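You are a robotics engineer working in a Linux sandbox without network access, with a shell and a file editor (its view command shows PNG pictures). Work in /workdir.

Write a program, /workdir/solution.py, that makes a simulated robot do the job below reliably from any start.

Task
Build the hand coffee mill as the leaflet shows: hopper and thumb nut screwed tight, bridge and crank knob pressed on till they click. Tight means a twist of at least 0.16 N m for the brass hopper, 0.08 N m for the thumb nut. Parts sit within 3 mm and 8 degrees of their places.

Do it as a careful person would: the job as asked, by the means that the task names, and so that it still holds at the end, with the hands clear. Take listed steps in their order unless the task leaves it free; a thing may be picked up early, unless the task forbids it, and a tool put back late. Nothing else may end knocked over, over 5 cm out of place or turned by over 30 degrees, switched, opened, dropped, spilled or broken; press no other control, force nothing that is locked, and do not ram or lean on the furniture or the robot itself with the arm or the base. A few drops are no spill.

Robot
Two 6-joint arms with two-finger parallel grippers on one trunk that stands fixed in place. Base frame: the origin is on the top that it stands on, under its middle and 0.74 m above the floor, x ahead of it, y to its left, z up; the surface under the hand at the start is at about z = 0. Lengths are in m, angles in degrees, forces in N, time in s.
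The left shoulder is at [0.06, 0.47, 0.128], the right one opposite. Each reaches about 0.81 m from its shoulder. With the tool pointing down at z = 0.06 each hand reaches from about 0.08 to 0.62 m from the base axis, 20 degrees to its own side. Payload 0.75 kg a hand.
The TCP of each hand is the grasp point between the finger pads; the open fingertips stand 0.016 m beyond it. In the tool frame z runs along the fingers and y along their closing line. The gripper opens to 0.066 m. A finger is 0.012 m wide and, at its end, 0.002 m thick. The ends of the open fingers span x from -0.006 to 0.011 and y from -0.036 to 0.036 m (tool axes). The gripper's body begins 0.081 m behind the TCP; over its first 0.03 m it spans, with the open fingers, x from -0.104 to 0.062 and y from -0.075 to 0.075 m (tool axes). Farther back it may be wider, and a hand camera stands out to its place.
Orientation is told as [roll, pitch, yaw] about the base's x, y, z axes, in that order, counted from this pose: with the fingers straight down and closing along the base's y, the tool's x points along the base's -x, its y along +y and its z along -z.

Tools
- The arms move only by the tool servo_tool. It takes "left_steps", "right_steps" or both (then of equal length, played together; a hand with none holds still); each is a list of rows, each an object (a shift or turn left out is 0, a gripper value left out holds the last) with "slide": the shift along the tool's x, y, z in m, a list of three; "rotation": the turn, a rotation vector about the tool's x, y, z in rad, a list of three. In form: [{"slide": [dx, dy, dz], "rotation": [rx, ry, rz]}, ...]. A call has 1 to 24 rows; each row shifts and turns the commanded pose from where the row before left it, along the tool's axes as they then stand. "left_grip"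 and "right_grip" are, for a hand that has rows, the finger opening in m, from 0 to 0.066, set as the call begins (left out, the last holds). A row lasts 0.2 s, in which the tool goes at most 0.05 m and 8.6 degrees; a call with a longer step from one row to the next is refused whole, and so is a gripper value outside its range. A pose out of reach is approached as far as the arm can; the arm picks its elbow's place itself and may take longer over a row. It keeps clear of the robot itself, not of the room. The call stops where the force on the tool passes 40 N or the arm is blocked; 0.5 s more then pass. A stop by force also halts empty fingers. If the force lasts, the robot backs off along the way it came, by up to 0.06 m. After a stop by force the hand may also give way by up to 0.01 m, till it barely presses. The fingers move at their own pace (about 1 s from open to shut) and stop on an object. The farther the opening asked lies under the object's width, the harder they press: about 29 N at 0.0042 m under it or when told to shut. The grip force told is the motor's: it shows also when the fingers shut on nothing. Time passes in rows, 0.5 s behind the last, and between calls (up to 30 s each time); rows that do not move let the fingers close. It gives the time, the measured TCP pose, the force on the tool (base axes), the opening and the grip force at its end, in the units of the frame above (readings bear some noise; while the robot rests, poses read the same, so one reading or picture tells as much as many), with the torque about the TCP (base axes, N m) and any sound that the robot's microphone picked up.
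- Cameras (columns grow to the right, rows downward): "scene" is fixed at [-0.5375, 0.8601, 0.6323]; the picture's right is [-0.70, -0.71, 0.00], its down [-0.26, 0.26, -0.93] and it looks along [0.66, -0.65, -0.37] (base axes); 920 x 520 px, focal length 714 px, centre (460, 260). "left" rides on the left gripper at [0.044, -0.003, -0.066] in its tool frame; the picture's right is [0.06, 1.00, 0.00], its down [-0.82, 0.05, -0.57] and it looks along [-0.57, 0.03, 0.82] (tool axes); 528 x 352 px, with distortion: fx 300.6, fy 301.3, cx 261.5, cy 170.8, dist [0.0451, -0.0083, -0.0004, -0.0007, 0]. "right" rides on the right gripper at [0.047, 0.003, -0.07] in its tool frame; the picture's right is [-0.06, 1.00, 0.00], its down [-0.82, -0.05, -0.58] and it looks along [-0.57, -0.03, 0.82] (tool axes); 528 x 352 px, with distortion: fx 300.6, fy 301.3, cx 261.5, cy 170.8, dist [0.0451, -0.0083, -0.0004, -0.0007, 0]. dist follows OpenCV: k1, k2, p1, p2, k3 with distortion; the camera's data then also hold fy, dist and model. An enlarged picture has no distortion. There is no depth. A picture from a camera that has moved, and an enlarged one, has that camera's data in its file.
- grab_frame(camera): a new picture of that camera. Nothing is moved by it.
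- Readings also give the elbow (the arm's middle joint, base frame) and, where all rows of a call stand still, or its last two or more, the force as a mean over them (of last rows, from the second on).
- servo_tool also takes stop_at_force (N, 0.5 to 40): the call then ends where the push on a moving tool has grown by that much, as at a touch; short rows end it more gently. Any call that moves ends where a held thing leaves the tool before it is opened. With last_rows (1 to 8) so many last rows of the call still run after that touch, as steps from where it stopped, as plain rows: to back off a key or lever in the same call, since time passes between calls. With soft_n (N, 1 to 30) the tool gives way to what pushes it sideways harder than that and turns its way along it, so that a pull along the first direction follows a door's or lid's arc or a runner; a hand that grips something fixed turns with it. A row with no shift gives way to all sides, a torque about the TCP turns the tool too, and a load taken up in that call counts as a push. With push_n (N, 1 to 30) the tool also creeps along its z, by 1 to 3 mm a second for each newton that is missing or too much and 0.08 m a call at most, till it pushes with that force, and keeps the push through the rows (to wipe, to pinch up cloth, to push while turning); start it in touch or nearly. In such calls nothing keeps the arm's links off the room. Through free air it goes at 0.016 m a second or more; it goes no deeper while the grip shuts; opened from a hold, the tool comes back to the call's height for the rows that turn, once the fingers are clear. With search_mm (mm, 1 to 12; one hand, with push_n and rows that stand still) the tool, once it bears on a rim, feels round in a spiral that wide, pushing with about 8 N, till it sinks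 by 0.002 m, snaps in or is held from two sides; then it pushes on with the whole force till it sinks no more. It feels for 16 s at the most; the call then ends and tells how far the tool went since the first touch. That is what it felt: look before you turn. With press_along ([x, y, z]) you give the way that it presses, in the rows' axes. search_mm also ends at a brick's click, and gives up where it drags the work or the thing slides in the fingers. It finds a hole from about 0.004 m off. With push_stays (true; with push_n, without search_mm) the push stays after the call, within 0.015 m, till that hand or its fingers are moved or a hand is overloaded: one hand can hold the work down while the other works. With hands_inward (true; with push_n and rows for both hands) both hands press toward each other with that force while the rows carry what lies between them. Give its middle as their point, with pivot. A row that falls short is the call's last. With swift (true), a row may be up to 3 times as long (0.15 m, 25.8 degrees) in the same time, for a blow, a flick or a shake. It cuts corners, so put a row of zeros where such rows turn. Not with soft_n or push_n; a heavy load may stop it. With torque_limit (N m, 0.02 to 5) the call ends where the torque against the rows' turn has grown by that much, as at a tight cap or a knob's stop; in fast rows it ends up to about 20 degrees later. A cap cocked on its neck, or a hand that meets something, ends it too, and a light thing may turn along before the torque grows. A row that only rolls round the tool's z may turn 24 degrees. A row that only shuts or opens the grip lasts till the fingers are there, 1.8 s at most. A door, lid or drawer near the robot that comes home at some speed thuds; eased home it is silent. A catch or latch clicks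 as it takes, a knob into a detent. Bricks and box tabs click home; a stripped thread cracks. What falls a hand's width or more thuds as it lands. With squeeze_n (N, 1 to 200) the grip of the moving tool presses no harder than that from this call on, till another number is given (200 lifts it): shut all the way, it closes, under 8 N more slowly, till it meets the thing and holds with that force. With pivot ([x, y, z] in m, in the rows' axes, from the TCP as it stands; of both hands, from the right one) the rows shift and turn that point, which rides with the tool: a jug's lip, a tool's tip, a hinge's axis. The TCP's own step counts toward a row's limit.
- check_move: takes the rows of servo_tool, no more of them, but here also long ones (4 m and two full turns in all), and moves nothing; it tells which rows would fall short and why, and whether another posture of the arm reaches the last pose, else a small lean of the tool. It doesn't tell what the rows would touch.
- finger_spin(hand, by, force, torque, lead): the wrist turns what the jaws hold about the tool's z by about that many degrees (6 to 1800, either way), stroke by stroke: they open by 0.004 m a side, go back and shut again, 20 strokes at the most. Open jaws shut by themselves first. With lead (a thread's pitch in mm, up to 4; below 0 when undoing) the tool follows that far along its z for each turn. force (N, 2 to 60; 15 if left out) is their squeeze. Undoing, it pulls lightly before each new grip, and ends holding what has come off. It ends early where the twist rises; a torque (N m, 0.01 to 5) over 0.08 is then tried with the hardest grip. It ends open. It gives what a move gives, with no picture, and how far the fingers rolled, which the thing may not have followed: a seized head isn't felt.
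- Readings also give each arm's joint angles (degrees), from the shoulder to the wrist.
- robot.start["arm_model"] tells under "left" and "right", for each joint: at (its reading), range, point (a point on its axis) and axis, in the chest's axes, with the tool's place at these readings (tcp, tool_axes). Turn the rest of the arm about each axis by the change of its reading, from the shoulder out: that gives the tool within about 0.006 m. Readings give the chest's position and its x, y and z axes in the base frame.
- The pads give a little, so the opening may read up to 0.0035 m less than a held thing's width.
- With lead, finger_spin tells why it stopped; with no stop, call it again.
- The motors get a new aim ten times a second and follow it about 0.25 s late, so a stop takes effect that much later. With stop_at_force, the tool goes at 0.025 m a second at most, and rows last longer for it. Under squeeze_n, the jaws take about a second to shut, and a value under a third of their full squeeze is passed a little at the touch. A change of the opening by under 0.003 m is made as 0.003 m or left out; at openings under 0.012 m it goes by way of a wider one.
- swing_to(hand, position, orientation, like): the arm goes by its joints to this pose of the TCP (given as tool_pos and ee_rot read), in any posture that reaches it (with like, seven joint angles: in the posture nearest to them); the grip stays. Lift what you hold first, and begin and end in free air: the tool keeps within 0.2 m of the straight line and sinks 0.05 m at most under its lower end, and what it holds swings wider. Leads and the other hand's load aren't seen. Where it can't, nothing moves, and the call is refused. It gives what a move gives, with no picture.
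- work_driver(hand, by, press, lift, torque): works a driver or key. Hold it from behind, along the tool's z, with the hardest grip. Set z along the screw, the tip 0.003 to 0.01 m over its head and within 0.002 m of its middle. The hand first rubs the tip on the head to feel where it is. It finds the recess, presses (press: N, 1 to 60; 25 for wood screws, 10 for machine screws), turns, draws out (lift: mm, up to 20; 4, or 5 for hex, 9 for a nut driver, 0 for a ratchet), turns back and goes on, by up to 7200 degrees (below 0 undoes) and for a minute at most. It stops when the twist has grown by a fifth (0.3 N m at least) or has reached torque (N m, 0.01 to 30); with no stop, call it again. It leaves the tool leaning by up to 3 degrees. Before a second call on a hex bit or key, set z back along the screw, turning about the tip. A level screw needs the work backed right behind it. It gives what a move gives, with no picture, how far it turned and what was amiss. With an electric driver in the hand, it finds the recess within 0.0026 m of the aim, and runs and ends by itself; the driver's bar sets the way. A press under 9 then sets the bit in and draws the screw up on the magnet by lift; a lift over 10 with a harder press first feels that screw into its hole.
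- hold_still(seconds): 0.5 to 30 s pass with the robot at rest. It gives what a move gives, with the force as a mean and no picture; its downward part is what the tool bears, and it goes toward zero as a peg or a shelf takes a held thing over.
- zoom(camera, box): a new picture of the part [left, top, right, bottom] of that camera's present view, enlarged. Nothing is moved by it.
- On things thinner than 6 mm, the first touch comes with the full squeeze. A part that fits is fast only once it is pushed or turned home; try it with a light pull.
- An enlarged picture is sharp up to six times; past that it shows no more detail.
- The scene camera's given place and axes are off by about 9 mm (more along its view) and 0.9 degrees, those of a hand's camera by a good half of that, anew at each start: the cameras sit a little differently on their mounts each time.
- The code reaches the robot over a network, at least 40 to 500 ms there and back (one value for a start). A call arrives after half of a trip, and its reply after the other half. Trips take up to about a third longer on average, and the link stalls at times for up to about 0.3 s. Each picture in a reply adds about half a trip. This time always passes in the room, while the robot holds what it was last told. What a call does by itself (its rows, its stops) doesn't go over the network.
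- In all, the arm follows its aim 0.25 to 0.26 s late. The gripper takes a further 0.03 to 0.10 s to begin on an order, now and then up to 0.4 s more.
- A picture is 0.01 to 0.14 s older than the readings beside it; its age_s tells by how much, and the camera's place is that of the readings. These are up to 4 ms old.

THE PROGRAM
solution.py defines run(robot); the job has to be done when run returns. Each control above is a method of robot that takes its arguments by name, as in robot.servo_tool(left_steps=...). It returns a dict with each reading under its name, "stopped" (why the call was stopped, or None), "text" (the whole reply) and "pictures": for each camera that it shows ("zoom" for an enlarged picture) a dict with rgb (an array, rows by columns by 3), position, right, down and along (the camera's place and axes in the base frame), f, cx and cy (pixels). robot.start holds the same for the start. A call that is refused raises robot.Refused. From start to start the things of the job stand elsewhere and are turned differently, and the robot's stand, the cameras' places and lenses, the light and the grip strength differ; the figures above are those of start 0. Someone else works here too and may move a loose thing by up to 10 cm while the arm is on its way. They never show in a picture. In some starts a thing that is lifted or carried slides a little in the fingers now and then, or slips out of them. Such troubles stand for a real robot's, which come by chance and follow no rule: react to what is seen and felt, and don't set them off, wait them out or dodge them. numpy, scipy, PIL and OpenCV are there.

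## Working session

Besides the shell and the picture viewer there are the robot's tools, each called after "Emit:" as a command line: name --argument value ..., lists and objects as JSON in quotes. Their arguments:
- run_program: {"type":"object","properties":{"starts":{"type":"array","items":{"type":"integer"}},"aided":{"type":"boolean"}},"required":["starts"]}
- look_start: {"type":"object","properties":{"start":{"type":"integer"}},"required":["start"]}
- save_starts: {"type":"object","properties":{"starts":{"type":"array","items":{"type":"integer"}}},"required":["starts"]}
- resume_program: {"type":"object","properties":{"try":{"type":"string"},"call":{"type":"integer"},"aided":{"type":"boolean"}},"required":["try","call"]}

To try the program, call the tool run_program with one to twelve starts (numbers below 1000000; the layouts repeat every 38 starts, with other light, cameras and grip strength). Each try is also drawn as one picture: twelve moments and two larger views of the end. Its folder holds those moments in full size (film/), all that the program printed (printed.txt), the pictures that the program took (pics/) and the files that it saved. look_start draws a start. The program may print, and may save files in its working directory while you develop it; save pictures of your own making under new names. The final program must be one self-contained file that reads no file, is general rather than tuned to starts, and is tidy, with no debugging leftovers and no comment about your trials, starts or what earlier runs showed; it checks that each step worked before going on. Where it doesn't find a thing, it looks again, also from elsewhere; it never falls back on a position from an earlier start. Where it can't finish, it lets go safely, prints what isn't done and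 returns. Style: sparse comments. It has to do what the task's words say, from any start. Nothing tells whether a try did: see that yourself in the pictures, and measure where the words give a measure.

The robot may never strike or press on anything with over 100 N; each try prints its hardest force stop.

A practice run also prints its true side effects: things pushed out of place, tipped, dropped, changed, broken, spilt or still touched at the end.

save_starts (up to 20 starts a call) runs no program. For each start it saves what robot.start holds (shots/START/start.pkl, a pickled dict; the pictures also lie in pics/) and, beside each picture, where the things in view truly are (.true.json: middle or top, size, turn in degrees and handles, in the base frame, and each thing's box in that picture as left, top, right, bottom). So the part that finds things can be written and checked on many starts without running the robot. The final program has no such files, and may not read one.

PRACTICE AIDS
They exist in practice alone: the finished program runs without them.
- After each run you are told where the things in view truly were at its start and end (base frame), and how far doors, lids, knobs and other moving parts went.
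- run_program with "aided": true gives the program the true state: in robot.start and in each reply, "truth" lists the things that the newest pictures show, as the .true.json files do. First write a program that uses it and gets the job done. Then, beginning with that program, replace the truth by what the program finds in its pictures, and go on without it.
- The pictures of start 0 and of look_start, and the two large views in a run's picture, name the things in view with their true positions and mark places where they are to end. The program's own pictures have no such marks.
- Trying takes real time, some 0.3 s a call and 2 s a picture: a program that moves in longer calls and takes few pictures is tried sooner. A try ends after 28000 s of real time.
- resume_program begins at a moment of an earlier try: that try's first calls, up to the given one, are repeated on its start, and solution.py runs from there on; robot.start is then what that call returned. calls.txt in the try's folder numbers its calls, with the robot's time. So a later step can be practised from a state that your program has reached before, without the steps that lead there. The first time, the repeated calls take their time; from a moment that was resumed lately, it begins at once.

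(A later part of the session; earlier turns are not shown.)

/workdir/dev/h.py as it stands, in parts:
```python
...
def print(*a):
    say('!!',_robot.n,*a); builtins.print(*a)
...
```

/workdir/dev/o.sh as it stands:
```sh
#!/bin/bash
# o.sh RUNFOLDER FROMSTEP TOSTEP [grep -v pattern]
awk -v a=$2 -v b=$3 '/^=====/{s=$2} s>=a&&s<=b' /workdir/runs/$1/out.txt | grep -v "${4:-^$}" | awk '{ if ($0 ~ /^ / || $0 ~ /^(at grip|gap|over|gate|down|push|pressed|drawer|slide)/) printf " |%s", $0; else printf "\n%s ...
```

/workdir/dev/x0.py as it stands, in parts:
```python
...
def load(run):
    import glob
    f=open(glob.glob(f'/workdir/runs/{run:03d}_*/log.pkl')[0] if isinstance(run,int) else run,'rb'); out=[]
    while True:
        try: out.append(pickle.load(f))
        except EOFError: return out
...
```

```bash
cd /workdir
W=900 dev/o.sh 041_start14 2 2 "misfit\|face" ; W=1500 dev/o.sh 041_start14 10 16
```

```text
===== 2 placing the case call 111 t 158 | see#113 case 0.84 404 [0.01 -0.51 0.10 -0.05 -0.12 -0.03]
grip case 2.35 (0.00 0.065 [60.4 40.0 50.6 -1.2 88.3 -10.7]) | see#115 case 0.83 288 [0.21 -0.56 0.39 -0.13 -0.02 0.03] |at grip [-0.41 -0.12 0.36] |gap 52.1 |slide [-133.3 6.7 0.0 0.0 0.0 46.8] |slide [-2.3 -1.8 0.0 0.0 0.0 0.9] | see#126 case 0.80 404 [1.4 -1.0 0.0 0.1 0 17.1] | slid [1.4 -1.1 0.0 0.0 0.0 -3.7] | see#128 case 0.79 397 [0.01 -0.16 -0.02 0.02 0.06 -0.04] | see#130 case 0.85 407 [-0.03 0.01 0.12 0.07 -0.17 -0.02] | see#132 case 0.80 442 [-0.18 0.51 -0.17 -0.01 0.14 -0.00] | see#134 case 0.79 401 [-0.37 0.17 0.30 -0.02 0.08 -0.04] | see#138 case 0.79 421 [0.02 0.20 -0.19 0.07 0.23 0.08] | see#140 case 0.84 393 [-0.06 -0.40 -0.24 0.13 -0.19 0.04] | see#142 case 0.78 420 [0.33 0.02 0.12 0.04 -0.13 0.08] | see#144 case 0.77 395 [0.59 -0.95 0.38 0.19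 0.03 0.05]
TRUE case [202.0 0.0] y85 t0 z0..90

===== 10 the upper bearing call 452 t 778 | see#455 bearing 0.84 
examined bearing 0.84 (bearing [170.0 214.0 4.7] 179.8)
grip bearing 0.31 (0.00 0.034 [67.0 -1.7 131.3 -1.1 49.5 6.2]) | see#457 bearing 0.020 105 [-6.5 -8.8 1.3 0 0 0] | see#459 bearing 0.020 
examined bearing 0.025 (bearing [192.0 208.0 18.5] 48.7)
try bearing 0.98 [162.4 266.5 5.0] | see#463 bearing 0.87 
examined bearing 0.87 (bearing [162.8 267.0 4.5] 0.180)
grip bearing 0.220 (0.00 0.034 [63.4 -10.7 141.3 -1.1 48.4 2.6]) | see#465 bearing 0.94 119 [-0.43 -0.01 0.42 -0.01 -0.07 0.00] |at grip [-0.07 0.32 0.26] |gap 20.9 | held#472 bearing 0.96 106 [0.87 -1.21 -0.08 -0.32 -0.07 -0.00] | see#474 mill 0.70 335 [-1.6 0.4 -0.4 0.2 0.0 0.3] | held#475 bearing 0.95 106 [-0.01 0.02 0.02 0.01 0.13 -0.00] | built#476 spindle 0.67 65 [-2.3 1.3 0.0 -0.6 0.7 0.0] |over 0.189 [-0.2 -0.2 2.0 0.0 0.0 0] |gate 0.189 0 -6.5 |down 0.166 2.20 |down 0.149 14.6 |push 7 17.7 7.4 |push 7 17.1 9.3 |push 14 13.9 9.6 |push 14 9.4 9.5 |push 14 9.3 13.6 |push 21 3.3 18.7 |push 21 3.3 17.6 |push 28 3.1 25.3 |push 33 3.0 30.3 |push 38 0.48 38.9 
!! 503 Trouble: the left arm stopped in row 2 (left hand): the force on the tool passed its limit at 41 N (the readings are from after the stop). |push 7 13.0 4.2 |push 7 4.6 13.7 |push 7 0.33 11.0 |push 7 0.41 13.8 |push 14 0.31 19.6 |push 21 0.31 22.5 |pressed bearing 0.31
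TRUE case [202.0 0.0] y85 t0 z0..90 | drawer [17.0 -2.0] y85 t0 z14..54 | bearing [1.00 0.00] y100 t0 z146..154 | spindle [1.00 0.00] y-150 t0 z59..188 | burr [0.00 0.00] y112 t0 z86..106 | burr [0.00 -1.00] y81 t0 z80..106 | hopper [0.00 0.00] y-104 t0 z80..142 | bridge [0.00 0.00] y165 t0 z136..150
===== 11 the lid call 518 t 912 | see#521 lid 0.85 
examined lid 0.85 (lid [265.8 -262.3 14.9] 0.179)
grip lid 1.88 (0.00 0.066 [45.8 -0.3 127.5 -1.2 51.7 2.7]) | see#523 lid 0.81 101 [-0.05 -0.19 0.46 -0.05 0.07 -0.00] |at grip [0.28 0.34 0.21] |gap 58.4 | held#532 lid 0.87 129 [-0.24 -0.29 0.03 0.21 -0.17 0.01] | see#535 mill 0.82 24 [2.0 0.4 0.1 -0.1 0.0 -0.3] | held#536 lid 0.72 129 [0.03 -0.02 0.05 -0.05 -0.15 -0.00] | built#537 spindle 0.35 10 [0.01 0.11 0.00 -0.13 0.05 -0.00] |over 0.189 [0.0 -0.6 3.3 -0.2 0.0 0.1] |gate 0.189 0 -5.1 |down 0.166 2.36 |down 0.149 1.53 |push 7 0.63 15.3 |push 7 0.48 7.1 |push 14 0.46 12.4 |push 21 0.37 21.4 |pressed lid 0.37
TRUE case [202.0 0.0] y85 t0 z0..90 | drawer [17.0 -2.0] y85 t0 z14..54 | bearing [0.00 0.00] y101 t0 z146..154 | spindle [0.00 0.00] y-150 t0 z59..188 | burr [0.00 -1.00] y81 t0 z80..106 | lid [1.00 1.00] y-160 t0 z150..161 | hopper [0.00 0.00] y-104 t0 z80..142 | bridge [0.00 0.00] y165 t0 z136..150
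===== 12 the spacer call 559 t 988 | see#561 spacer 0.64 | see#563 spacer 0.72 
examined spacer 0.72 (spacer [76.7 -298.2 4.8] 0.076)
grip spacer 5.4 (0.00 0.030 [85.1 -21.3 151.0 -1.2 49.2 -3.0]) | see#566 spacer 0.91 63 [1.7 -1.2 0.7 0.1 0.0 0] |at grip [0.20 0.35 0.46] |gap 16.7 | held#575 spacer 0.73 45 [0.06 0.27 -0.05 0.28 -0.22 -0.00] | see#577 mill 0.72 113 [0.99 -0.21 0.43 -0.14 0.19 -0.51] | held#578 spacer 0.83 45 [-0.02 -0.03 0.05 -0.16 0.07 -0.00] | built#579 spindle 0.67 56 [-0.04 0.11 0.00 0.25 0.12 -0.00] |over 0.189 [-0.7 -1.2 3.9 -0.2 0.1 -0.1] |gate 0.189 0 -5.3 |down 0.171 0.41 |down 0.160 1.42 |push 7 0.26 15.8 |push 7 0.165 7.1 |push 14 0.165 18.2 |push 21 0.072 20.2 |pressed spacer 0.072
TRUE case [202.0 0.0] y85 t0 z0..90 | drawer [17.0 -2.0] y85 t0 z14..54 | bearing [0.00 0.00] y101 t0 z146..154 | spindle [0.00 0.00] y-150 t0 z59..188 | burr [0.00 -1.00] y81 t0 z80..106 | lid [0.00 1.00] y-160 t0 z150..161 | spacer [0.00 0.00] y-57 t0 z161..169 | hopper [0.00 0.00] y-104 t0 z80..142
===== 13 the crank call 600 t 1081 | see#602 crank 0.80 
examined crank 0.80 (crank [332.5 -197.0 15.5] 22.5)
grip crank inf False
grip crank 11.3 (0.00 0.020 [33.4 8.1 117.4 22.3 38.8 -71.4]) | see#604 crank 0.41 123 [-9.6 2.7 1.0 -5.4 3.9 0] |at grip [-2.9 -3.0 -4.5] |gap 6.7 | held#614 crank 0.64 74 [1.1 -6.0 1.4 -15.2 -2.3 1.1] | see#621 crank 0.87 
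examined crank 0.87 (crank [88.2 -169.5 14.2] 1.40)
grip crank 11.8 (8.0 0.022 [93.8 2.5 122.9 -9.9 56.7 118.7]) | see#623 crank 0.75 133 [-0.89 0.52 0.93 -0.14 0.07 -0.49] |at grip [-0.17 -0.97 0.77] |gap 10.8 | held#631 crank 0.70 152 [0.56 -0.41 0.08 -0.33 -0.84 0.20] | see#634 mill 0.73 41 [0.45 -0.33 -0.28 -0.11 -0.14 0.21] | held#635 crank 0.77 153 [-0.10 -0.14 -0.03 -1.06 0.12 -0.12] | built#636 spindle 0.72 4 [0.06 0.31 0.01 -0.18 0.03 0.00] |over 0.189 [0.3 1.6 6.6 0.4 0 -0.2] |gate 0.189 0 -5.5 |over 0.178 [0.2 -0.4 4.1 0 -0.1 0.0] |gate 0.178 0 -4.9 |down 0.168 0.97 | see#651 mill 0.61 275 [0.22 -0.45 -0.02 0.13 -0.07 0.33] |push 7 0.76 13.7 |push 7 0.65 8.4 |push 14 0.51 14.5 |push 21 0.48 20.9 |pressed crank 0.48
TRUE case [202.0 0.0] y85 t0 z0..90 | drawer [17.0 -2.0] y85 t0 z14..54 | spindle [0.00 0.00] y-151 t1 z59..188 | burr [0.00 -1.00] y81 t0 z80..106 | lid [1.00 0.00] y-160 t0 z150..161 | spacer [1.00 0.00] y-55 t1 z161..170 | crank [2.0 40.0] y88 t7 z160..197 | hopper [0.00 0.00] y-104 t0 z80..142 | bridge [0.00 0.00] y165 t0 z136..150
===== 14 the thumb nut call 666 t 1207 | see#669 mill 0.67 456 [-1.04 0.51 -0.31 -0.10 0.11 0.06] | built#670 crank 0.58 156 [0.4 -0.1 0.6 -0.8 1.3 5.1] | nut end 0.85 -0.120 | see#679 thumb nut 0.73 
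examined thumb nut 0.73 (thumb nut [358.1 -305.6 18.2] 1.12)
grip thumb nut 0.38 (0.00 0.036 [29.4 7.1 116.8 -1.2 55.0 1.3]) | see#681 thumb nut 0.74 69 [0.73 -0.30 0.79 -0.33 0.06 -0.02] |at grip [-0.10 0.33 -0.33] |gap 22.8 | held#689 thumb nut 0.78 56 [0.02 0.01 0.53 -0.49 0.01 0.01] | see#691 mill 0.56 157 [1.5 -1.0 0.5 0 -0.1 0.1] | held#692 thumb nut 0.66 55 [0.1 0 -0.4 -3.1 0.3 0.1] | built#693 spindle 0.71 32 [0.39 0.86 0.08 -0.01 -0.33 -0.00] |over 0.189 [0.1 0 1.6 0 0.2 0.1] |gate 0.189 0 -4.6 |down 0.183 0.95
stroke 0 False 159.7 0.109 22.7 [-1.6 -1.3 0.1]
stroke 1 False 159.1 0.116 22.8 [-1.3 -2.0 1.1]
stroke 2 False 159.6 0.106 23.1 [-1.2 -1.8 0.1]
stroke 3 False 159.3 0.133 22.5 [-1.4 0.1 -0.2]
stroke 4 False 159.6 0.107 22.7 [-1.3 -0.7 -0.9]
stroke 5 False 159.8 0.143 22.5 [-1.5 -0.7 -1.0]
stroke 6 False 160.1 0.247 22.5 [-1.8 0.7 0.8]
stroke 7 True -132.1 -0.100 22.0 [2.8 1.9 -0.3] | twist -128.4 0.074 21.8 | twist -124.9 0.146 21.8 | twist -121.4 0.153 21.8 | twist -118.0 0.116 21.8 | twist -114.3 0.110 21.8 | twist -110.9 0.143 21.8 | twist -107.4 0.145 21.8 | twist -103.9 0.072 21.8 | twist -100.2 0.084 21.8 | twist -96.7 0.106 21.8 | twist -93.3 0.126 21.8 | twist -89.9 0.128 21.8 | twist -86.6 0.161 21.8 | twist -83.3 0.204 21.8 |push 5 4.4 10.9 |push 5 -0.62 17.9 |push 5 -0.66 12.5 |pressed thumb nut -0.66
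TRUE case [203.0 -2.0] y84 t0 z0..90 | drawer [17.0 -2.0] y84 t0 z14..54 | spindle [0.00 0.00] y85 t0 z59..188 | burr [0.00 0.00] y80 t0 z80..106 | lid [1.00 0.00] y154 t0 z150..161 | spacer [0.00 1.00] y-85 t2 z161..170 | crank [6.0 39.0] y81 t2 z166..196 | hopper [0.00 0.00] y-106 t0 z80..142 | nut [0.00 1.00] y-59 t0 z178..193
===== 15 the crank knob call 818 t 2288 | see#823 crank knob 0.80 
examined crank knob 0.80 (crank knob [414.6 -382.2 26.0] 0.36)
grip crank knob 23.2 (16.0 0.040 [14.6 21.6 93.4 -1.4 79.9 1.5]) | see#825 crank knob 0.68 35 [0.3 -0.3 1.8 0 0 0.0] |at grip [-0.03 -0.11 0.39] |gap 26.7 | held#832 crank knob 0.87 83 [-0.41 -0.10 -0.67 0.30 -0.02 0.10] | see#834 mill 0.86 232 [0.8 -1.5 -0.8 -0.1 -0.1 -1.7] | built#835 crank 0.64 66 [1.6 -0.7 -0.1 -0.5 -0.1 -0.2] | see#838 mill 0.66 124 [-0.4 1.4 0.1 0.1 0 -0.2] | held#839 crank knob 0.90 83 [0.18 -0.02 0.16 -0.04 -0.35 0.10] | built#840 crank 0.84 33 [-1.2 2.3 0 1.0 0.3 -0.9] |over 0.195 [-1.1 0.4 2.0 0.2 0.2 0.1] |gate 0.195 0 -5.4 |down 0.177 -0.38 | see#856 mill 0.70 473 [-0.3 -1.4 -0.6 0.0 0.1 0.3] | built#857 crank 0.87 59 [-1.0 0.1 0.4 -0.7 -2.3 1.4] | built#860 crank knob 0.88 77 [2.1 -0.8 -0.7 -1.5 1.1 0]
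pinch 39.1 True
TRUE case [203.0 -2.0] y84 t0 z0..90 | drawer [17.0 -2.0] y84 t0 z14..54 | burr [0.00 0.00] y80 t0 z80..106 | lid [1.00 0.00] y154 t0 z150..161 | spacer [1.00 1.00] y-84 t1 z161..169 | crank [5.0 39.0] y83 t2 z166..196 | hopper [0.00 0.00] y-106 t0 z80..142 | bridge [0.00 0.00] y163 t0 z136..150 | nut [0.00 1.00] y-58 t1 z178..194 | knob [11.0 79.0] y9 t2 z174..207
===== 16 clearing the hands call 871 t 2399
TRUE case [203.0 -2.0] y84 t0 z0..90 | drawer [17.0 -2.0] y84 t0 z14..54 | burr [0.00 0.00] y80 t0 z80..106 | lid [1.00 0.00] y154 t0 z150..161 | spacer [1.00 1.00] y-84 t1 z161..169 | crank [5.0 39.0] y83 t2 z166..196 | hopper [0.00 0.00] y-106 t0 z80..142 | bridge [0.00 0.00] y163 t0 z136..150 | nut [0.00 1.00] y-58 t1 z178..194 | knob [11.0 79.0] y9 t2 z174..207
!! 873 The mill is built. 873 2402
```

```bash
cd /workdir && W=600 dev/o.sh 041_start7 2 2 "misfit\|face" | head -16; echo; W=900 dev/o.sh 041_start25 2 5 "misfit\|face"
```

```text
===== 2 placing the case call 107 t 157 | see#109 case 0.80 423 [0.01 -0.19 0.30 -0.16 -0.08 -0.05]
grip case 13.0 (8.0 0.065 [49.6 45.8 40.2 4.6 89.8 -31.9]) | see#111 case 0.84 291 [0.81 0.10 0.34 -0.12 -0.08 -0.10] |at grip [0.25 0.34 0.79] |gap 52.3 |slide [-89.1 -47.0 0.0 0.0 0.0 -7.3] |slide [-6.3 3.8 0.0 0.0 0.0 0.6] | see#125 case 0.80 432 [1.6 2.3 -0.2 -0.1 0 -6.3] | slid [1.6 2.4 0.0 0.0 0.0 -2.7] | see#127 case 0.79 426 [-0.04 -0.09 -0.01 -0.04 -0.03 -0.01]
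grip case 2.02 (0.00 0.065 [55.3 29.7 68.4 0.4 84.5 -30.4]) | see#129 case 0.81 290 [0.67 -0.21 0.36 -0.15 -0.06 -0.02] |at grip [1.9 -0.5 -1.0] |gap 52.6 |slide [-7.0 12.8 0.0 0.0 0.0 3.4] |slide [3.2 -3.1 0.0 0.0 0.0 0.3] | see#142 case 0.79 412 [1.5 -5.7 0.0 -0.1 0.1 -7.7] | slid [1.6 -5.6 0.0 0.0 0.0 -9.2] | see#144 case 0.79 420 [-0.19 -0.21 0.24 -0.08 0.16 0.07]
grip case 2.42 (0.00 0.065 [56.9 30.7 66.8 0.4 85.1 -23.0]) | see#146 case 0.78 289 [0.36 -0.10 0.07 -0.14 -0.05 -0.07] |at grip [-0.40 -0.02 -0.89] |gap 52.6 |slide [2.1 26.4 0.0 0.0 0.0 9.5] |slide [2.5 -2.1 0.0 0.0 0.0 0.1] | see#158 case 0.81 390 [1.3 -7.8 0.4 -0.1 0.0 -8.5] | slid [1.4 -7.6 0.0 0.0 0.0 -12.6] | see#160 case 0.82 399 [-0.54 -0.11 0.05 -0.01 0.06 0.05]
grip case 2.63 (0.00 0.065 [58.0 35.0 59.4 0.4 88.2 -18.5]) | see#162 case 0.78 289 [0.32 0.05 0.31 -0.13 -0.05 -0.05] |at grip [-0.14 -0.19 1.01] |gap 52.6 |slide [1.5 -30.7 0.0 0.0 0.0 12.8] |slide [0.2 -3.8 0.0 0.0 0.0 -0.3] | see#173 case 0.82 403 [-0.5 7.2 0.1 0 0.0 -7.8] | slid [-0.5 7.2 0.0 0.0 0.0 -13.7] | see#175 case 0.82 410 [-0.13 -0.10 0.01 -0.02 0.06 0.02]
grip case 2.74 (0.00 0.065 [56.8 31.1 66.0 0.4 85.5 -19.0]) | see#177 case 0.83 293 [0.43 -0.33 0.13 -0.14 -0.06 -0.08] |at grip [1.2 0.1 -2.0] |gap 52.6 |slide [1.0 36.3 0.0 0.0 0.0 13.5] |slide [2.5 -1.8 0.0 0.0 0.0 0.4] | see#191 case 0.81 404 [0.8 -7.0 0.1 0 0.0 -6.2] | slid [0.9 -6.9 0.0 0.0 0.0 -12.0] | see#193 case 0.81 399 [-0.12 0.30 0.17 0.02 0.07 0.01]
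grip case 2.57 (0.00 0.065 [58.8 37.8 54.5 0.4 90.3 -18.0]) | see#195 case 0.82 293 [0.43 -0.26 0.10 -0.14 -0.05 -0.07] |at grip [0.00 0.46 0.72] |gap 52.6 |slide [1.7 -43.1 0.0 0.0 0.0 12.6] |slide [0.1 -4.6 0.0 0.0 0.0 -0.5] | see#203 case 0.81 406 [-0.3 7.6 0.0 0 0.0 -7.1] | slid [-0.3 7.6 0.0 0.0 0.0 -13.0] | see#205 case 0.80 407 [0.21 0.06 -0.12 -0.03 -0.00 -0.01]
grip case 2.66 (0.00 0.065 [56.9 31.4 65.6 0.4 85.7 -19.9]) | see#207 case 0.80 291 [0.65 -0.39 0.28 -0.12 -0.06 -0.08] |at grip [0.68 -0.01 1.03] |gap 52.6 |slide [0.5 35.8 0.0 0.0 0.0 12.4] |slide [0.06 0.34 0.00 0.00 0.00 0.83] | see#220 case 0.81 391 [0.8 -7.2 0.2 0 0.0 -7.5] | slid [0.9 -7.1 0.0 0.0 0.0 -12.7] | see#222 case 0.82 398 [-0.37 -0.08 0.04 -0.01 0.07 0.07]
grip case 2.67 (0.00 0.065 [58.4 37.5 55.0 0.4 90.1 -17.3]) | see#224 case 0.82 298 [0.39 -0.10 0.20 -0.12 -0.06 -0.06] |at grip [0.33 1.27 -0.01] |gap 52.6 |slide [-1.2 -40.9 0.0 0.0 0.0 13.4] |slide [2.0 -2.2 0.0 0.0 0.0 -0.7] | see#238 case 0.81 416 [-0.7 6.0 0 0 0.0 -5.8] | slid [-0.7 6.0 0.0 0.0 0.0 -12.2] | see#240 case 0.79 410 [0.14 -0.30 -0.00 -0.06 0.05 -0.02]
grip case 2.59 (0.00 0.065 [56.8 30.3 67.4 0.4 84.9 -20.9]) | see#242 case 0.81 289 [0.70 0.04 0.23 -0.10 -0.06 -0.08] |at grip [-0.74 0.39 -0.72] |gap 52.6 |slide [2.8 27.6 0.0 0.0 0.0 11.6] |slide [2.6 -2.8 0.0 0.0 0.0 0.5] | see#254 case 0.81 390 [0.8 -8.4 0.0 0 -0.1 -8.5] | slid [0.8 -8.4 0.0 0.0 0.0 -13.4] | see#256 case 0.81 397 [-0.30 0.15 0.07 0.03 0.04 0.03]
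grip case 2.72 (0.00 0.065 [58.1 34.9 59.5 0.4 88.2 -17.2]) | see#258 case 0.80 292 [0.37 -0.06 0.09 -0.12 -0.05 -0.09] |at grip [0.45 0.32 0.28] |gap 52.6 |slide [2.3 -30.4 0.0 0.0 0.0 14.0] |slide [1.1 -2.4 0.0 0.0 0.0 -0.4] | see#272 case 0.81 404 [-0.3 7.2 0.1 0.0 0 -7.3] | slid [-0.3 7.2 0.0 0.0 0.0 -13.8] | see#274 case 0.81 410 [-0.20 0.05 0.09 -0.01 0.04 -0.00]
grip case 2.74 (0.00 0.065 [56.8 30.8 66.6 0.4 85.2 -19.1]) | see#276 case 0.82 298 [0.34 -0.39 0.24 -0.12 -0.07 -0.09] |at grip [0.1 0 -1.3] |gap 52.6 |slide [2.1 38.3 0.0 0.0 0.0 13.3] |slide [0.54 -0.61 0.00 0.00 0.00 0.28] | see#290 case 0.81 403 [1.0 -6.4 0.1 0 0.0 -5.6] | slid [1.1 -6.4 0.0 0.0 0.0 -11.4] | see#292 case 0.82 410 [-0.46 -0.08 0.08 0.02 0.11 0.02]
grip case 2.52 (0.00 0.065 [58.6 37.8 54.4 0.4 90.4 -19.0]) | see#294 case 0.79 299 [0.64 -0.09 0.23 -0.11 -0.08 -0.04] |at grip [-0.01 0.47 0.76] |gap 52.6 |slide [-0.5 -42.7 0.0 0.0 0.0 11.6] |slide [1.9 -2.7 0.0 0.0 0.0 -0.8] | see#305 case 0.80 416 [-0.1 7.1 0.2 0 0 -6.4] | slid [-0.1 7.1 0.0 0.0 0.0 -12.0]
!! 305 Trouble: the case will not go to its place. | see#308 case 0.80 411 [0.05 0.03 -0.01 -0.05 -0.02 0.00]
grip case 2.56 (0.00 0.065 [56.9 30.8 66.6 0.4 85.2 -21.1]) | see#310 case 0.81 294 [0.42 -0.27 0.15 -0.11 -0.06 -0.07] |at grip [0.36 -0.58 0.14] |gap 52.6 |slide [2.5 25.6 0.0 0.0 0.0 11.3] |slide [1.5 -0.2 0.0 0.0 0.0 0.5] | see#322 case 0.80 392 [0.7 -8.9 0.1 0.0 0 -7.9] | slid [0.7 -8.9 0.0 0.0 0.0 -12.8] | see#324 case 0.81 409 [-0.41 -0.05 0.27 0.03 0.05 0.05]


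===== 2 placing the case call 112 t 159 | see#114 case 0.81 435 [0.21 -0.24 0.15 -0.13 -0.10 -0.04]
grip case 2.70 (0.00 0.065 [58.8 38.5 52.5 2.2 87.5 -44.5]) | see#116 case 0.82 300 [-0.61 -0.19 0.19 0.08 -0.05 -0.03] |at grip [-0.26 -1.17 -0.84] |gap 52.3 |slide [-142.0 15.6 0.0 0.0 0.0 -28.0] |slide [6.1 -2.5 0.0 0.0 0.0 0.2] | see#131 case 0.79 400 [0.0 0 0.4 0.1 0.0 -16.7] | slid [0.0 -0.1 0.0 0.0 0.0 -4.1] | see#133 case 0.80 393 [-0.36 0.16 0.45 0.15 0.08 0.03] | see#135 case 0.86 398 [0.15 -0.65 0.36 0.12 -0.04 -0.03] | see#137 case 0.78 429 [-0.64 0.13 0.04 0.24 0.17 -0.07] | see#139 case 0.77 398 [-0.26 -0.17 0.13 0.26 0.06 -0.06] | see#143 case 0.81 411 [-0.07 -0.46 -0.05 -0.00 0.26 -0.06] | see#145 case 0.87 407 [0.76 0.02 -0.31 -0.11 -0.09 0.06] | see#147 case 0.81 438 [-0.14 -0.59 -0.58 -0.05 -0.03 0.00] | see#149 case 0.77 397 [-0.14 0.07 0.15 0.08 -0.13 -0.05]
TRUE case [190.0 3.0] y86 t0 z0..90
===== 3 the drawer call 150 t 206 | see#152 mill 0.89 181 [0.02 0.05 0.12 0.01 0.09 -0.01] | knob ends [0.85 0.00] | see#154 drawer 0.81 
examined drawer 0.81 (drawer [197.6 277.1 23.8] 4.9)
grip drawer 6.6 (0.00 0.066 [56.1 -14.7 137.4 -6.7 55.9 -126.1]) | see#156 drawer 0.70 186 [-0.56 0.84 0.15 -0.51 -1.28 0.45] |at grip [-0.15 -0.09 -0.12] |gap 55.0 | held#164 drawer 0.63 183 [0.87 0.21 0.09 0.49 0.34 -0.01] | held#167 drawer 0.65 185 [0.8 0.2 -1.1 0.1 -1.9 -0.1] |drawer (100 2 -4 8) [-1.0 1.4 -2.0 0.4 0.0 0.2] |drawer (97 0 -4 8) [0.98 0.67 -0.21 0.18 0.28 0.08] |drawer (88.5 0 -4 8) [-0.4 1.6 0.2 0.3 0.2 0.1] |drawer (88.5 0 1.50 8) [-0.66 -0.99 -0.42 -0.08 0.06 0.05] |drawer (86.5 0 1.50 3) [-0.94 -0.90 -0.05 -0.06 0.01 -0.18] |drawer (80 0 1 0) [0.06 -0.07 0.15 -0.08 0.03 0.02] |drawer (66) [2.1 0.6 -0.2 -0.1 -0.1 0.3] |drawer (46) [-0.05 0.35 -0.02 0.18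 -0.06 0.30] | see#184 mill 0.83 181 [-0.38 0.14 -0.03 -0.00 0.03 -0.01] |drawer out 1 1.74 |drawer out 3 -1.15 | see#194 mill 0.77 371 [-2.5 0.5 0.0 0.1 -0.1 0.5] | built#195 drawer 0.53 79 [-2.4 -1.5 0.0 -0.1 -0.2 1
TRUE case [188.0 4.0] y87 t0 z0..90 | drawer [16.0 -1.0] y87 t0 z14..54
===== 4 the lower bearing call 197 t 272 | see#199 bearing 0.94 
examined bearing 0.94 (bearing [239.6 210.1 13.9] 179.8)
grip bearing 0.33 (0.00 0.034 [55.6 3.4 122.8 -1.8 55.2 -2.4]) | see#201 bearing 0.94 119 [0.10 -0.02 0.85 -0.04 -0.03 0.00] |at grip [-0.07 0.27 -0.39] |gap 20.3 | held#208 bearing 0.94 101 [0.17 -0.26 -0.24 -0.08 -0.24 0.00] | see#210 mill 0.77 196 [0.19 0.05 -0.03 -0.00 0.10 -0.01] | held#211 bearing 0.95 101 [-0.00 -0.03 -0.05 -0.13 0.04 0.00] |over 0.080 [0.3 -0.3 3.4 -0.1 0.1 -0.1] |gate 0.080 0 -1.63 |down 0.075 3.2 |push 7 0.30 6.4 |push 7 0.118 11.1 |push 14 0.117 15.5 |push 21 0.117 21.8 |pressed bearing 0.117
TRUE case [188.0 4.0] y87 t0 z0..90 | bearing [0.00 -1.00] y-40 t0 z76..84
===== 5 the spindle call 229 t 322 | see#231 spindle 0.84 
examined spindle 0.84 (spindle [461.6 327.8 72.4] 0.45)
grip spindle 0.43 (0.00 0.020 [19.6 16.8 90.6 -1.8 74.0 6.7])
!! 231 Trouble: the left arm has no free way. | see#234 spindle 0.80 
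examined spindle 0.80 (spindle [461.0 327.9 72.4] 0.48)
grip spindle 0.43 (0.00 0.020 [19.7 16.7 90.8 -1.8 74.0 6.7])
!! 234 Trouble: the left arm has no free way. | see#237 spindle 0.79 
examined spindle 0.79 (spindle [460.2 328.2 70.6] 0.55)
grip spindle 0.43 (0.00 0.020 [19.7 16.5 91.1 -1.8 73.9 6.7])
!! 237 Trouble: the left arm has no free way. | see#240 spindle 0.77 
examined spindle 0.77 (spindle [460.1 328.3 70.7] 0.059)
grip spindle 0.43 (0.00 0.020 [19.7 16.5 91.1 -1.8 73.9 6.7])
!! 240 Trouble: the left arm has no free way.
TRUE case [188.0 4.0] y87 t0 z0..90 | bearing [0.00 -1.00] y-40 t0 z76..84
!! 242 Not done from the spindle
```

```bash
cd /workdir && W=700 dev/o.sh 041_start2 2 2 "misfit\|face" | cut -c1-500; grep -n "^!!" runs/041_start2/out.txt;  W=1000 dev/o.sh 041_start2 10 10; W=420 dev/o.sh 041_start2 13 13 | head -24
```

```text
===== 2 placing the case call 109 t 155 | see#111 case 0.80 418 [-0.01 -0.03 0.09 -0.08 -0.06 0.00]
grip case 4.5 (0.00 0.065 [57.4 36.2 56.9 1.5 87.3 -61.4]) | see#113 case 0.80 295 [-0.86 -0.86 0.27 -0.07 -0.13 0.02] |at grip [-0.7 1.4 -0.2] |gap 52.2 |slide [-144.1 26.4 0.0 0.0 0.0 -66.6] |slide [4.4 1.4 0.0 0.0 0.0 0.1] | see#127 case 0.78 414 [-0.7 -2.9 0.0 0.1 -0.2 -24.9] | slid [-1.3 -3.2 0.0 0.0 0.0 5.1] | see#129 case 0.77 416 [0.01 0.13 0.09 0.08 -0.11 0.01]
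grip case 3.8 (0.00 0.065 [73.8 27.0 72.7 1.5 80.7 -43.4]) | see#131 case 0.79 295 [-1.08 -0.66 0.22 -0.14 -0.05 -0.01] |at grip [-0.43 -0.11 -0.13] |gap 52.2 |slide [91.2 -56.5 0.0 0.0 0.0 -41.5] |slide [-2.0 2.3 0.0 0.0 0.0 -0.5] | see#142 case 0.81 412 [1.3 6.5 -0.1 0.1 0.2 -22.4] | slid [1.6 6.5 0.0 0.0 0.0 -3.9] | see#144 case 0.79 410 [0.04 0.42 0.19 0.12 0.14 0.01]
grip case 1.91 (0.00 0.065 [60.9 24.6 76.6 1.5 79.2 -26.3]) | see#146 case 0.80 296 [-0.91 0.27 0.25 -0.01 -0.02 0.04] |at grip [-0.13 0.20 0.62] |gap 52.7 |slide [-88.7 55.6 0.0 0.0 0.0 3.4]
!! 155 Trouble: the right arm stopped in row 11 (right hand): the held thing left the tool. | see#160 case 0.81 414 [35.7 -35.1 0.1 0.0 0 -12.0]
grip case 3.1 (0.000 0.065 [72.7 34.8 59.6 1.9 86.2 -15.4]) | see#162 case 0.82 312 [0.05 0.17 0.71 0.10 -0.03 0.09] |at grip [-1.4 0.1 0.2] |gap 52.2 |slide [-12.3 21.0 0.0 0.0 0.0 12.1] |slide [-3.4 -1.2 0.0 0.0 0.0 -0.3] | see#173 case 0.82 400 [0.9 -3.4 -0.2 -0.1 0.1 9.1] | slid [1.0 -3.3 0.0 0.0 0.0 3.5] | see#176 case 0.76 395 [-0.8 -1.4 0.2 0.1 0.2 0.2] | see#178 case 0.86 392 [0.12 0.60 -0.05 0.29 -0.28 -0.13] | see#180 case 0.79 408 [0.38 -0.26 -0.43 0.02 -0.07 0.02] | see#182 case 0.76
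TRUE case [200.0 -3.0] y93 t0 z0..90
136:!! 155 Trouble: the right arm stopped in row 11 (right hand): the held thing left the tool.
241:!! 326 Trouble: the left arm stopped in row 4 (left hand): the force on the tool passed its limit at 40 N (the readings are from after the stop).
368:!! 567 Trouble: the bearing is not right down.
479:!! 764 Trouble: the crank cannot be gripped where it lies.
543:!! 892 Trouble: the crank could not be taken.
611:!! 1015 Trouble: the crank could not be taken.
679:!! 1157 Trouble: the crank could not be taken.
681:!! 1159 Not done from the crank

===== 10 the upper bearing call 521 t 881 | see#524 bearing 0.86 
examined bearing 0.86 (bearing [165.8 167.9 4.6] 0.36)
grip bearing 0.48 (0.00 0.034 [70.0 4.9 122.5 2.0 53.0 -5.3]) | see#526 bearing 0.92 120 [0.02 0.07 0.32 -0.07 -0.06 0.00] |at grip [-0.23 -0.46 0.45] |gap 20.1 | held#533 bearing 0.95 99 [-0.06 -0.17 0.11 -0.12 0.15 -0.00] | see#535 mill 0.71 403 [0.25 -0.50 0.27 -0.06 -0.05 0.01] | held#536 bearing 0.90 99 [0.01 -0.00 -0.05 0.08 0.03 0.00] | built#537 spindle 0.68 65 [0.1 1.9 0.0 0.6 0.2 0.0] |over 0.189 [-0.2 -0.3 4.7 -0.2 0 0.1] |gate 0.189 0 -7.4 |down 0.166 2.06 |down 0.149 16.5 |push 7 19.6 3.7 |push 7 19.3 13.6 |push 14 16.9 17.0 |push 14 15.2 12.8 |push 14 15.0 19.7 |push 21 6.9 18.7 |push 21 4.8 18.7 |push 21 3.2 22.6 |push 21 3.1 22.1 |push 28 2.81 30.1 |push 33 2.72 32.5 |push 38 2.55 35.3 |pressed bearing 2.55 | see#566 mill 0.80 483 [-0.10 0.15 -0.05 0.13 0.09 -0.03] | built#567 bearing 0.96 93 [0.2 0.1 0.4 -2.9 -1.8 0.0]
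!! 567 Trouble: the bearing is not right down. | see#570 mill 0.70 469 [0.14 -0.09 0.30 -0.08 -0.12 -0.09] |push 7 2.43 12.3 |push 7 2.17 12.0 |push 14 2.19 14.6 |push 21 0.132 20.5 |push 21 0.117 20.9 |pressed bearing 0.117
TRUE case [197.0 -4.0] y93 t0 z0..90 | drawer [17.0 2.0] y93 t0 z14..54 | bearing [1.00 1.00] y98 t1 z146..155 | spindle [1.00 1.00] y-163 t0 z59..188 | burr [1.00 0.00] y-65 t0 z86..106 | burr [1.00 0.00] y-159 t0 z80..106 | hopper [0.00 0.00] y170 t0 z80..142 | bridge [0.00 0.00] y-130 t0 z137..151

===== 13 the crank call 665 t 1173 | see#667 crank 0.81 
examined crank 0.81 (crank [324.6 -340.1 10.3] 177.4)
grip crank inf False
grip crank 146.2 (135.0 0.022 [57.2 19.9 112.8 -32.9 83.7 -37.9]) | see#669 crank 0.67 63 [1.3 2.7 -0.4 -2.4 0.5 1.9] |at grip [-0.39 0.06 0.49] |gap 10.8 | held#677 crank 0.85 45 [0 -0.7 -1.3 -0.8 0.4 1.6] | see#686 crank 0.52 | see#688 crank 0.37 | see#691 crank 0.180 | see#694 crank 0.31 
examined crank 0.52 (crank [96.8 -158.2 45.0] 174.8)
grip crank inf False
grip crank 153.3 (135.0 0.020 [110.7 11.2 117.6 -30.6 85.1 135.1]) | see#696 crank 0.160 114 [2.0 -1.1 0.0 0.2 -1.0 -0.2] | see#699 crank 0.50 | see#701 crank 0.36 | see#704 crank 0.54 | see#707 crank 0.43 
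examined crank 0.54 (crank [90.6 -123.2 39.1] 88.1)
grip crank inf False
grip crank 160.4 (135.0 0.020 [114.3 2.4 134.2 -65.7 48.3 122.4]) | see#710 crank 0.160 104 [8.1 -5.2 6.6 -2.2 -0.7 -1.6] | see#713 crank 0.100 
examined crank 0.103 (crank [102.7 -152.6 39.5] 52.4)
try crank 0.68 [139.8 -195.5 16.3] | see#721 crank 0.71 
examined crank 0.71 (crank [133.2 -191.3 10.1] 87.6)
grip crank inf False
grip crank 142.8 (90.0 0.020 [65.3 -3.6 131.1 3.6 54.7 14.0]) | see#723 crank 0.33 145 [0.2 1.1 -1.7 0.6 1.5 0.8] | see#725 crank 0.71 
examined crank 0.71 (crank [137.8 -188.0 5.1] 174.4)
grip crank inf False
grip crank 147.5 (135.0 0.022 [36.8 -1.8 139.9 49.5 58.3 48.9]) | see#727 crank 0.44 67 [11.6 4.2 -0.7 1.6 -2.0 5.3] |at grip [-0.01 0.17 0.62] |gap 7.9 | held#735 crank 0.59 58 [-3.7 3.5 2.9 -15.3 -19.2 -2.6] | see#743 crank 0.73 
examined crank 0.73 (crank [67.3 -176.0 38.9] 88.0)
grip crank inf False
grip crank 50.0 (35.0 0.020 [120.3 17.2 116.8 -30.8 90.9 145.6]) | see#746 crank 0.230 134 [1.9 -4.6 8.2 -0.3 -1.8 -1.2] | see#749 crank 0.57 | see#751 crank 0.73 
examined crank 0.73 (crank [60.3 -164.2 22.4] 92.0)
grip crank inf False
```

```bash
cd /workdir/dev && python3 notes.py 041_start14 -n 602 604 614 621 670 860 -s 0.8
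```

```text
6
```

View /tmp/a.png

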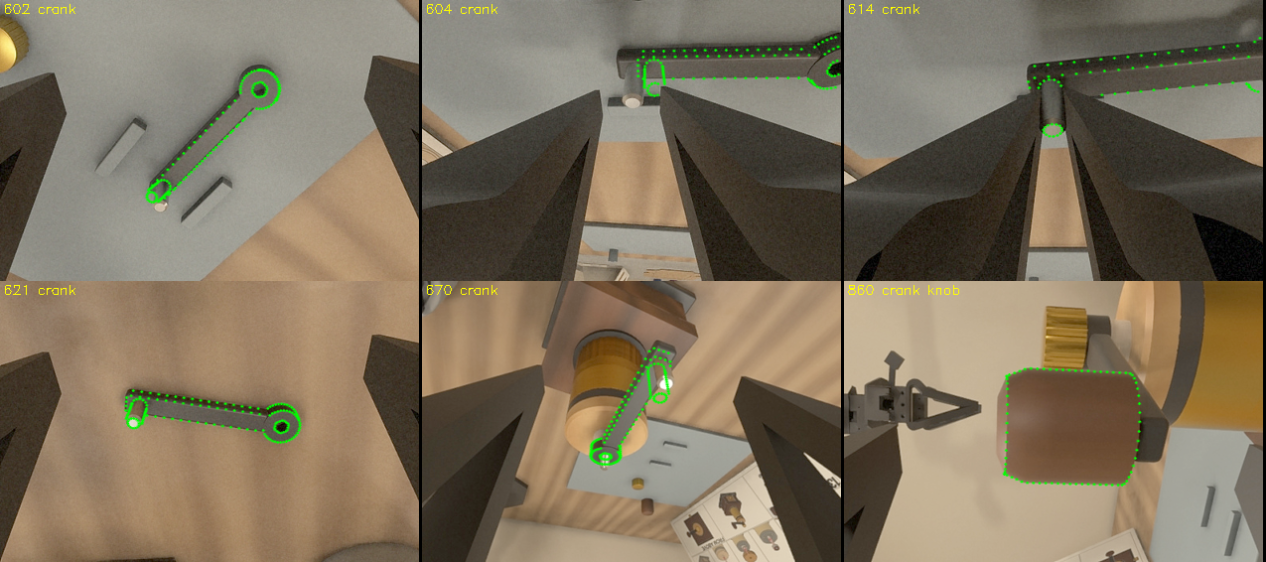

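```bash
cd /workdir && ls runs | grep -c 039; ls runs | grep 03[6-9] | tr '\n' ' '; cat dev/sv.py; cat dev/a45.py; python3 - <<'E'
import sys; sys.path.insert(0,'dev')
from x0 import *
L=load('/workdir/runs/041_start14/log.pkl')
for n,name,kw,d in L:
    if n==602 and name=='zoom': print(d['truth'])
E
```

```text
12
036_start14 037_start0 037_start20 037_start5 037_start9 038_start0 038_start20 038_start24 038_start27 038_start33 038_start34 038_start5 038_start9 039_start0 039_start1 039_start17 039_start20 039_start22 039_start24 039_start27 039_start32 039_start33 039_start5 039_start6 039_start9 from vz import *
import x0,functools
np.set_printoptions(precision=2,suppress=True,linewidth=200)
KN={'mill case':CASE,'grounds drawer':DRAWER,'ball bearing':BEARING,'spindle':SPINDLE,'cone burr':CONE,'ring burr':RING,'brass hopper':HOPPER,'bearing bridge':BRIDGE,'hopper lid':LID,'spacer':SPACER,'crank':CRANK,'thumb nut':NUT,'crank knob':KNOB}
def survey(path):
    L=x0.load(glob.glob(f'/workdir/runs/{path}/log.pkl')[0]); out=[]; last=None; tr={}
    for n,name,kw,d in L:
        if 'truth' in d:
            for t in x0.truth(d): tr[t['name'],tuple(t['centre'])]=t
        if name=='zoom': last=d['pictures']['zoom']
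        if name=='note' and 'view' in kw:
            v=mkview(last); v.tag,v.T,v.camera=kw['view']; v.side=kw['side']; v.tool=kw['tool']; v.blockers=[(finger_shape(round(kw['gap']/MM,1)),v.tool)]; v.n=n; out.append(v)
    return out,list(tr.values())
from sv import *
import vz
for p in sorted(glob.glob('/workdir/runs/039_*')):
    vs,tr=survey(os.path.basename(p)); out=[]
    vz.say=lambda *a:out.append(f'{a[1]:.2f}:{a[2]:.2f}')
    t=[t for t in tr if t['name']=='thumb nut'][-1]; c=np.array(t['centre'])
    for v in vs:
        if v.side=='right' and (v.tag=='close thumb nut' or v.tag=='tile') and v.inside(v.pixels(c),30):
            f=best_fits(NUT,[(v,c*(1,1,0),0.015)],ROLLS,())
            if f and f[0][0]>0.5: T,ok=hole_down(v,f[0][1]); out[-1]+=f'({v.tag[0]} t{tilt_of(T)/DEG:.0f} h{heading(T[:3,2])/DEG:.0f})'
    print(p[-7:],t['tilt'],*out)
[{'name': 'mill case', 'centre': [0.202, 0.0, 0.045], 'size': [0.124, 0.124, 0.09], 'yaw': 85.0, 'tilt': 0, 'foot_top_z': [0.0, 0.09]}, {'name': 'grounds drawer', 'centre': [0.219, -0.002, 0.034], 'size': [0.056, 0.109, 0.04], 'yaw': 85.0, 'tilt': 0, 'foot_top_z': [0.014, 0.054]}, {'name': 'ring burr', 'centre': [0.202, -0.001, 0.093], 'size': [0.046, 0.046, 0.026], 'yaw': 81.0, 'tilt': 0, 'foot_top_z': [0.08, 0.106]}, {'name': 'hopper lid', 'centre': [0.202, 0.001, 0.156], 'size': [0.06, 0.06, 0.011], 'yaw': -160.0, 'tilt': 0, 'foot_top_z': [0.15, 0.161]}, {'name': 'crank', 'centre': [0.336, -0.197, 0.022], 'size': [0.095, 0.021, 0.026], 'yaw': 2.0, 'tilt': 0, 'foot_top_z': [0.009, 0.035]}, {'name': 'brass hopper', 'centre': [0.202, 0.0, 0.111], 'size': [0.06, 0.06, 0.062], 'yaw': -104.0, 'tilt': 0, 'foot_top_z': [0.08, 0.142]}, {'name': 'thumb nut', 'centre': [0.363, -0.305, 0.017], 'size': [0.024, 0.024, 0.015], 'yaw': 18.0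, 'tilt': 0, 'foot_top_z': [0.009, 0.024]}, {'name': 'crank knob', 'centre': [0.42, -0.382, 0.025], 'size': [0.028, 0.028, 0.032], 'yaw': 144.0, 'tilt': 0, 'foot_top_z': [0.009, 0.041]}, {'name': 'crank board', 'centre': [0.371, -0.256, 0.008], 'size': [0.26, 0.28, 0.016], 'yaw': -87.0, 'tilt': 0, 'foot_top_z': [0.0, 0.016]}, {'name': 'burr board', 'centre': [0.359, 0.263, 0.017], 'size': [0.26, 0.28, 0.034], 'yaw': -90.0, 'tilt': 0, 'foot_top_z': [0.0, 0.035]}, {'name': 'mill leaflet', 'centre': [0.63, -0.275, 0.133], 'size': [0.42, 0.193, 0.265], 'yaw': -90.0, 'tilt': 0, 'foot_top_z': [0.0, 0.265]}]
```

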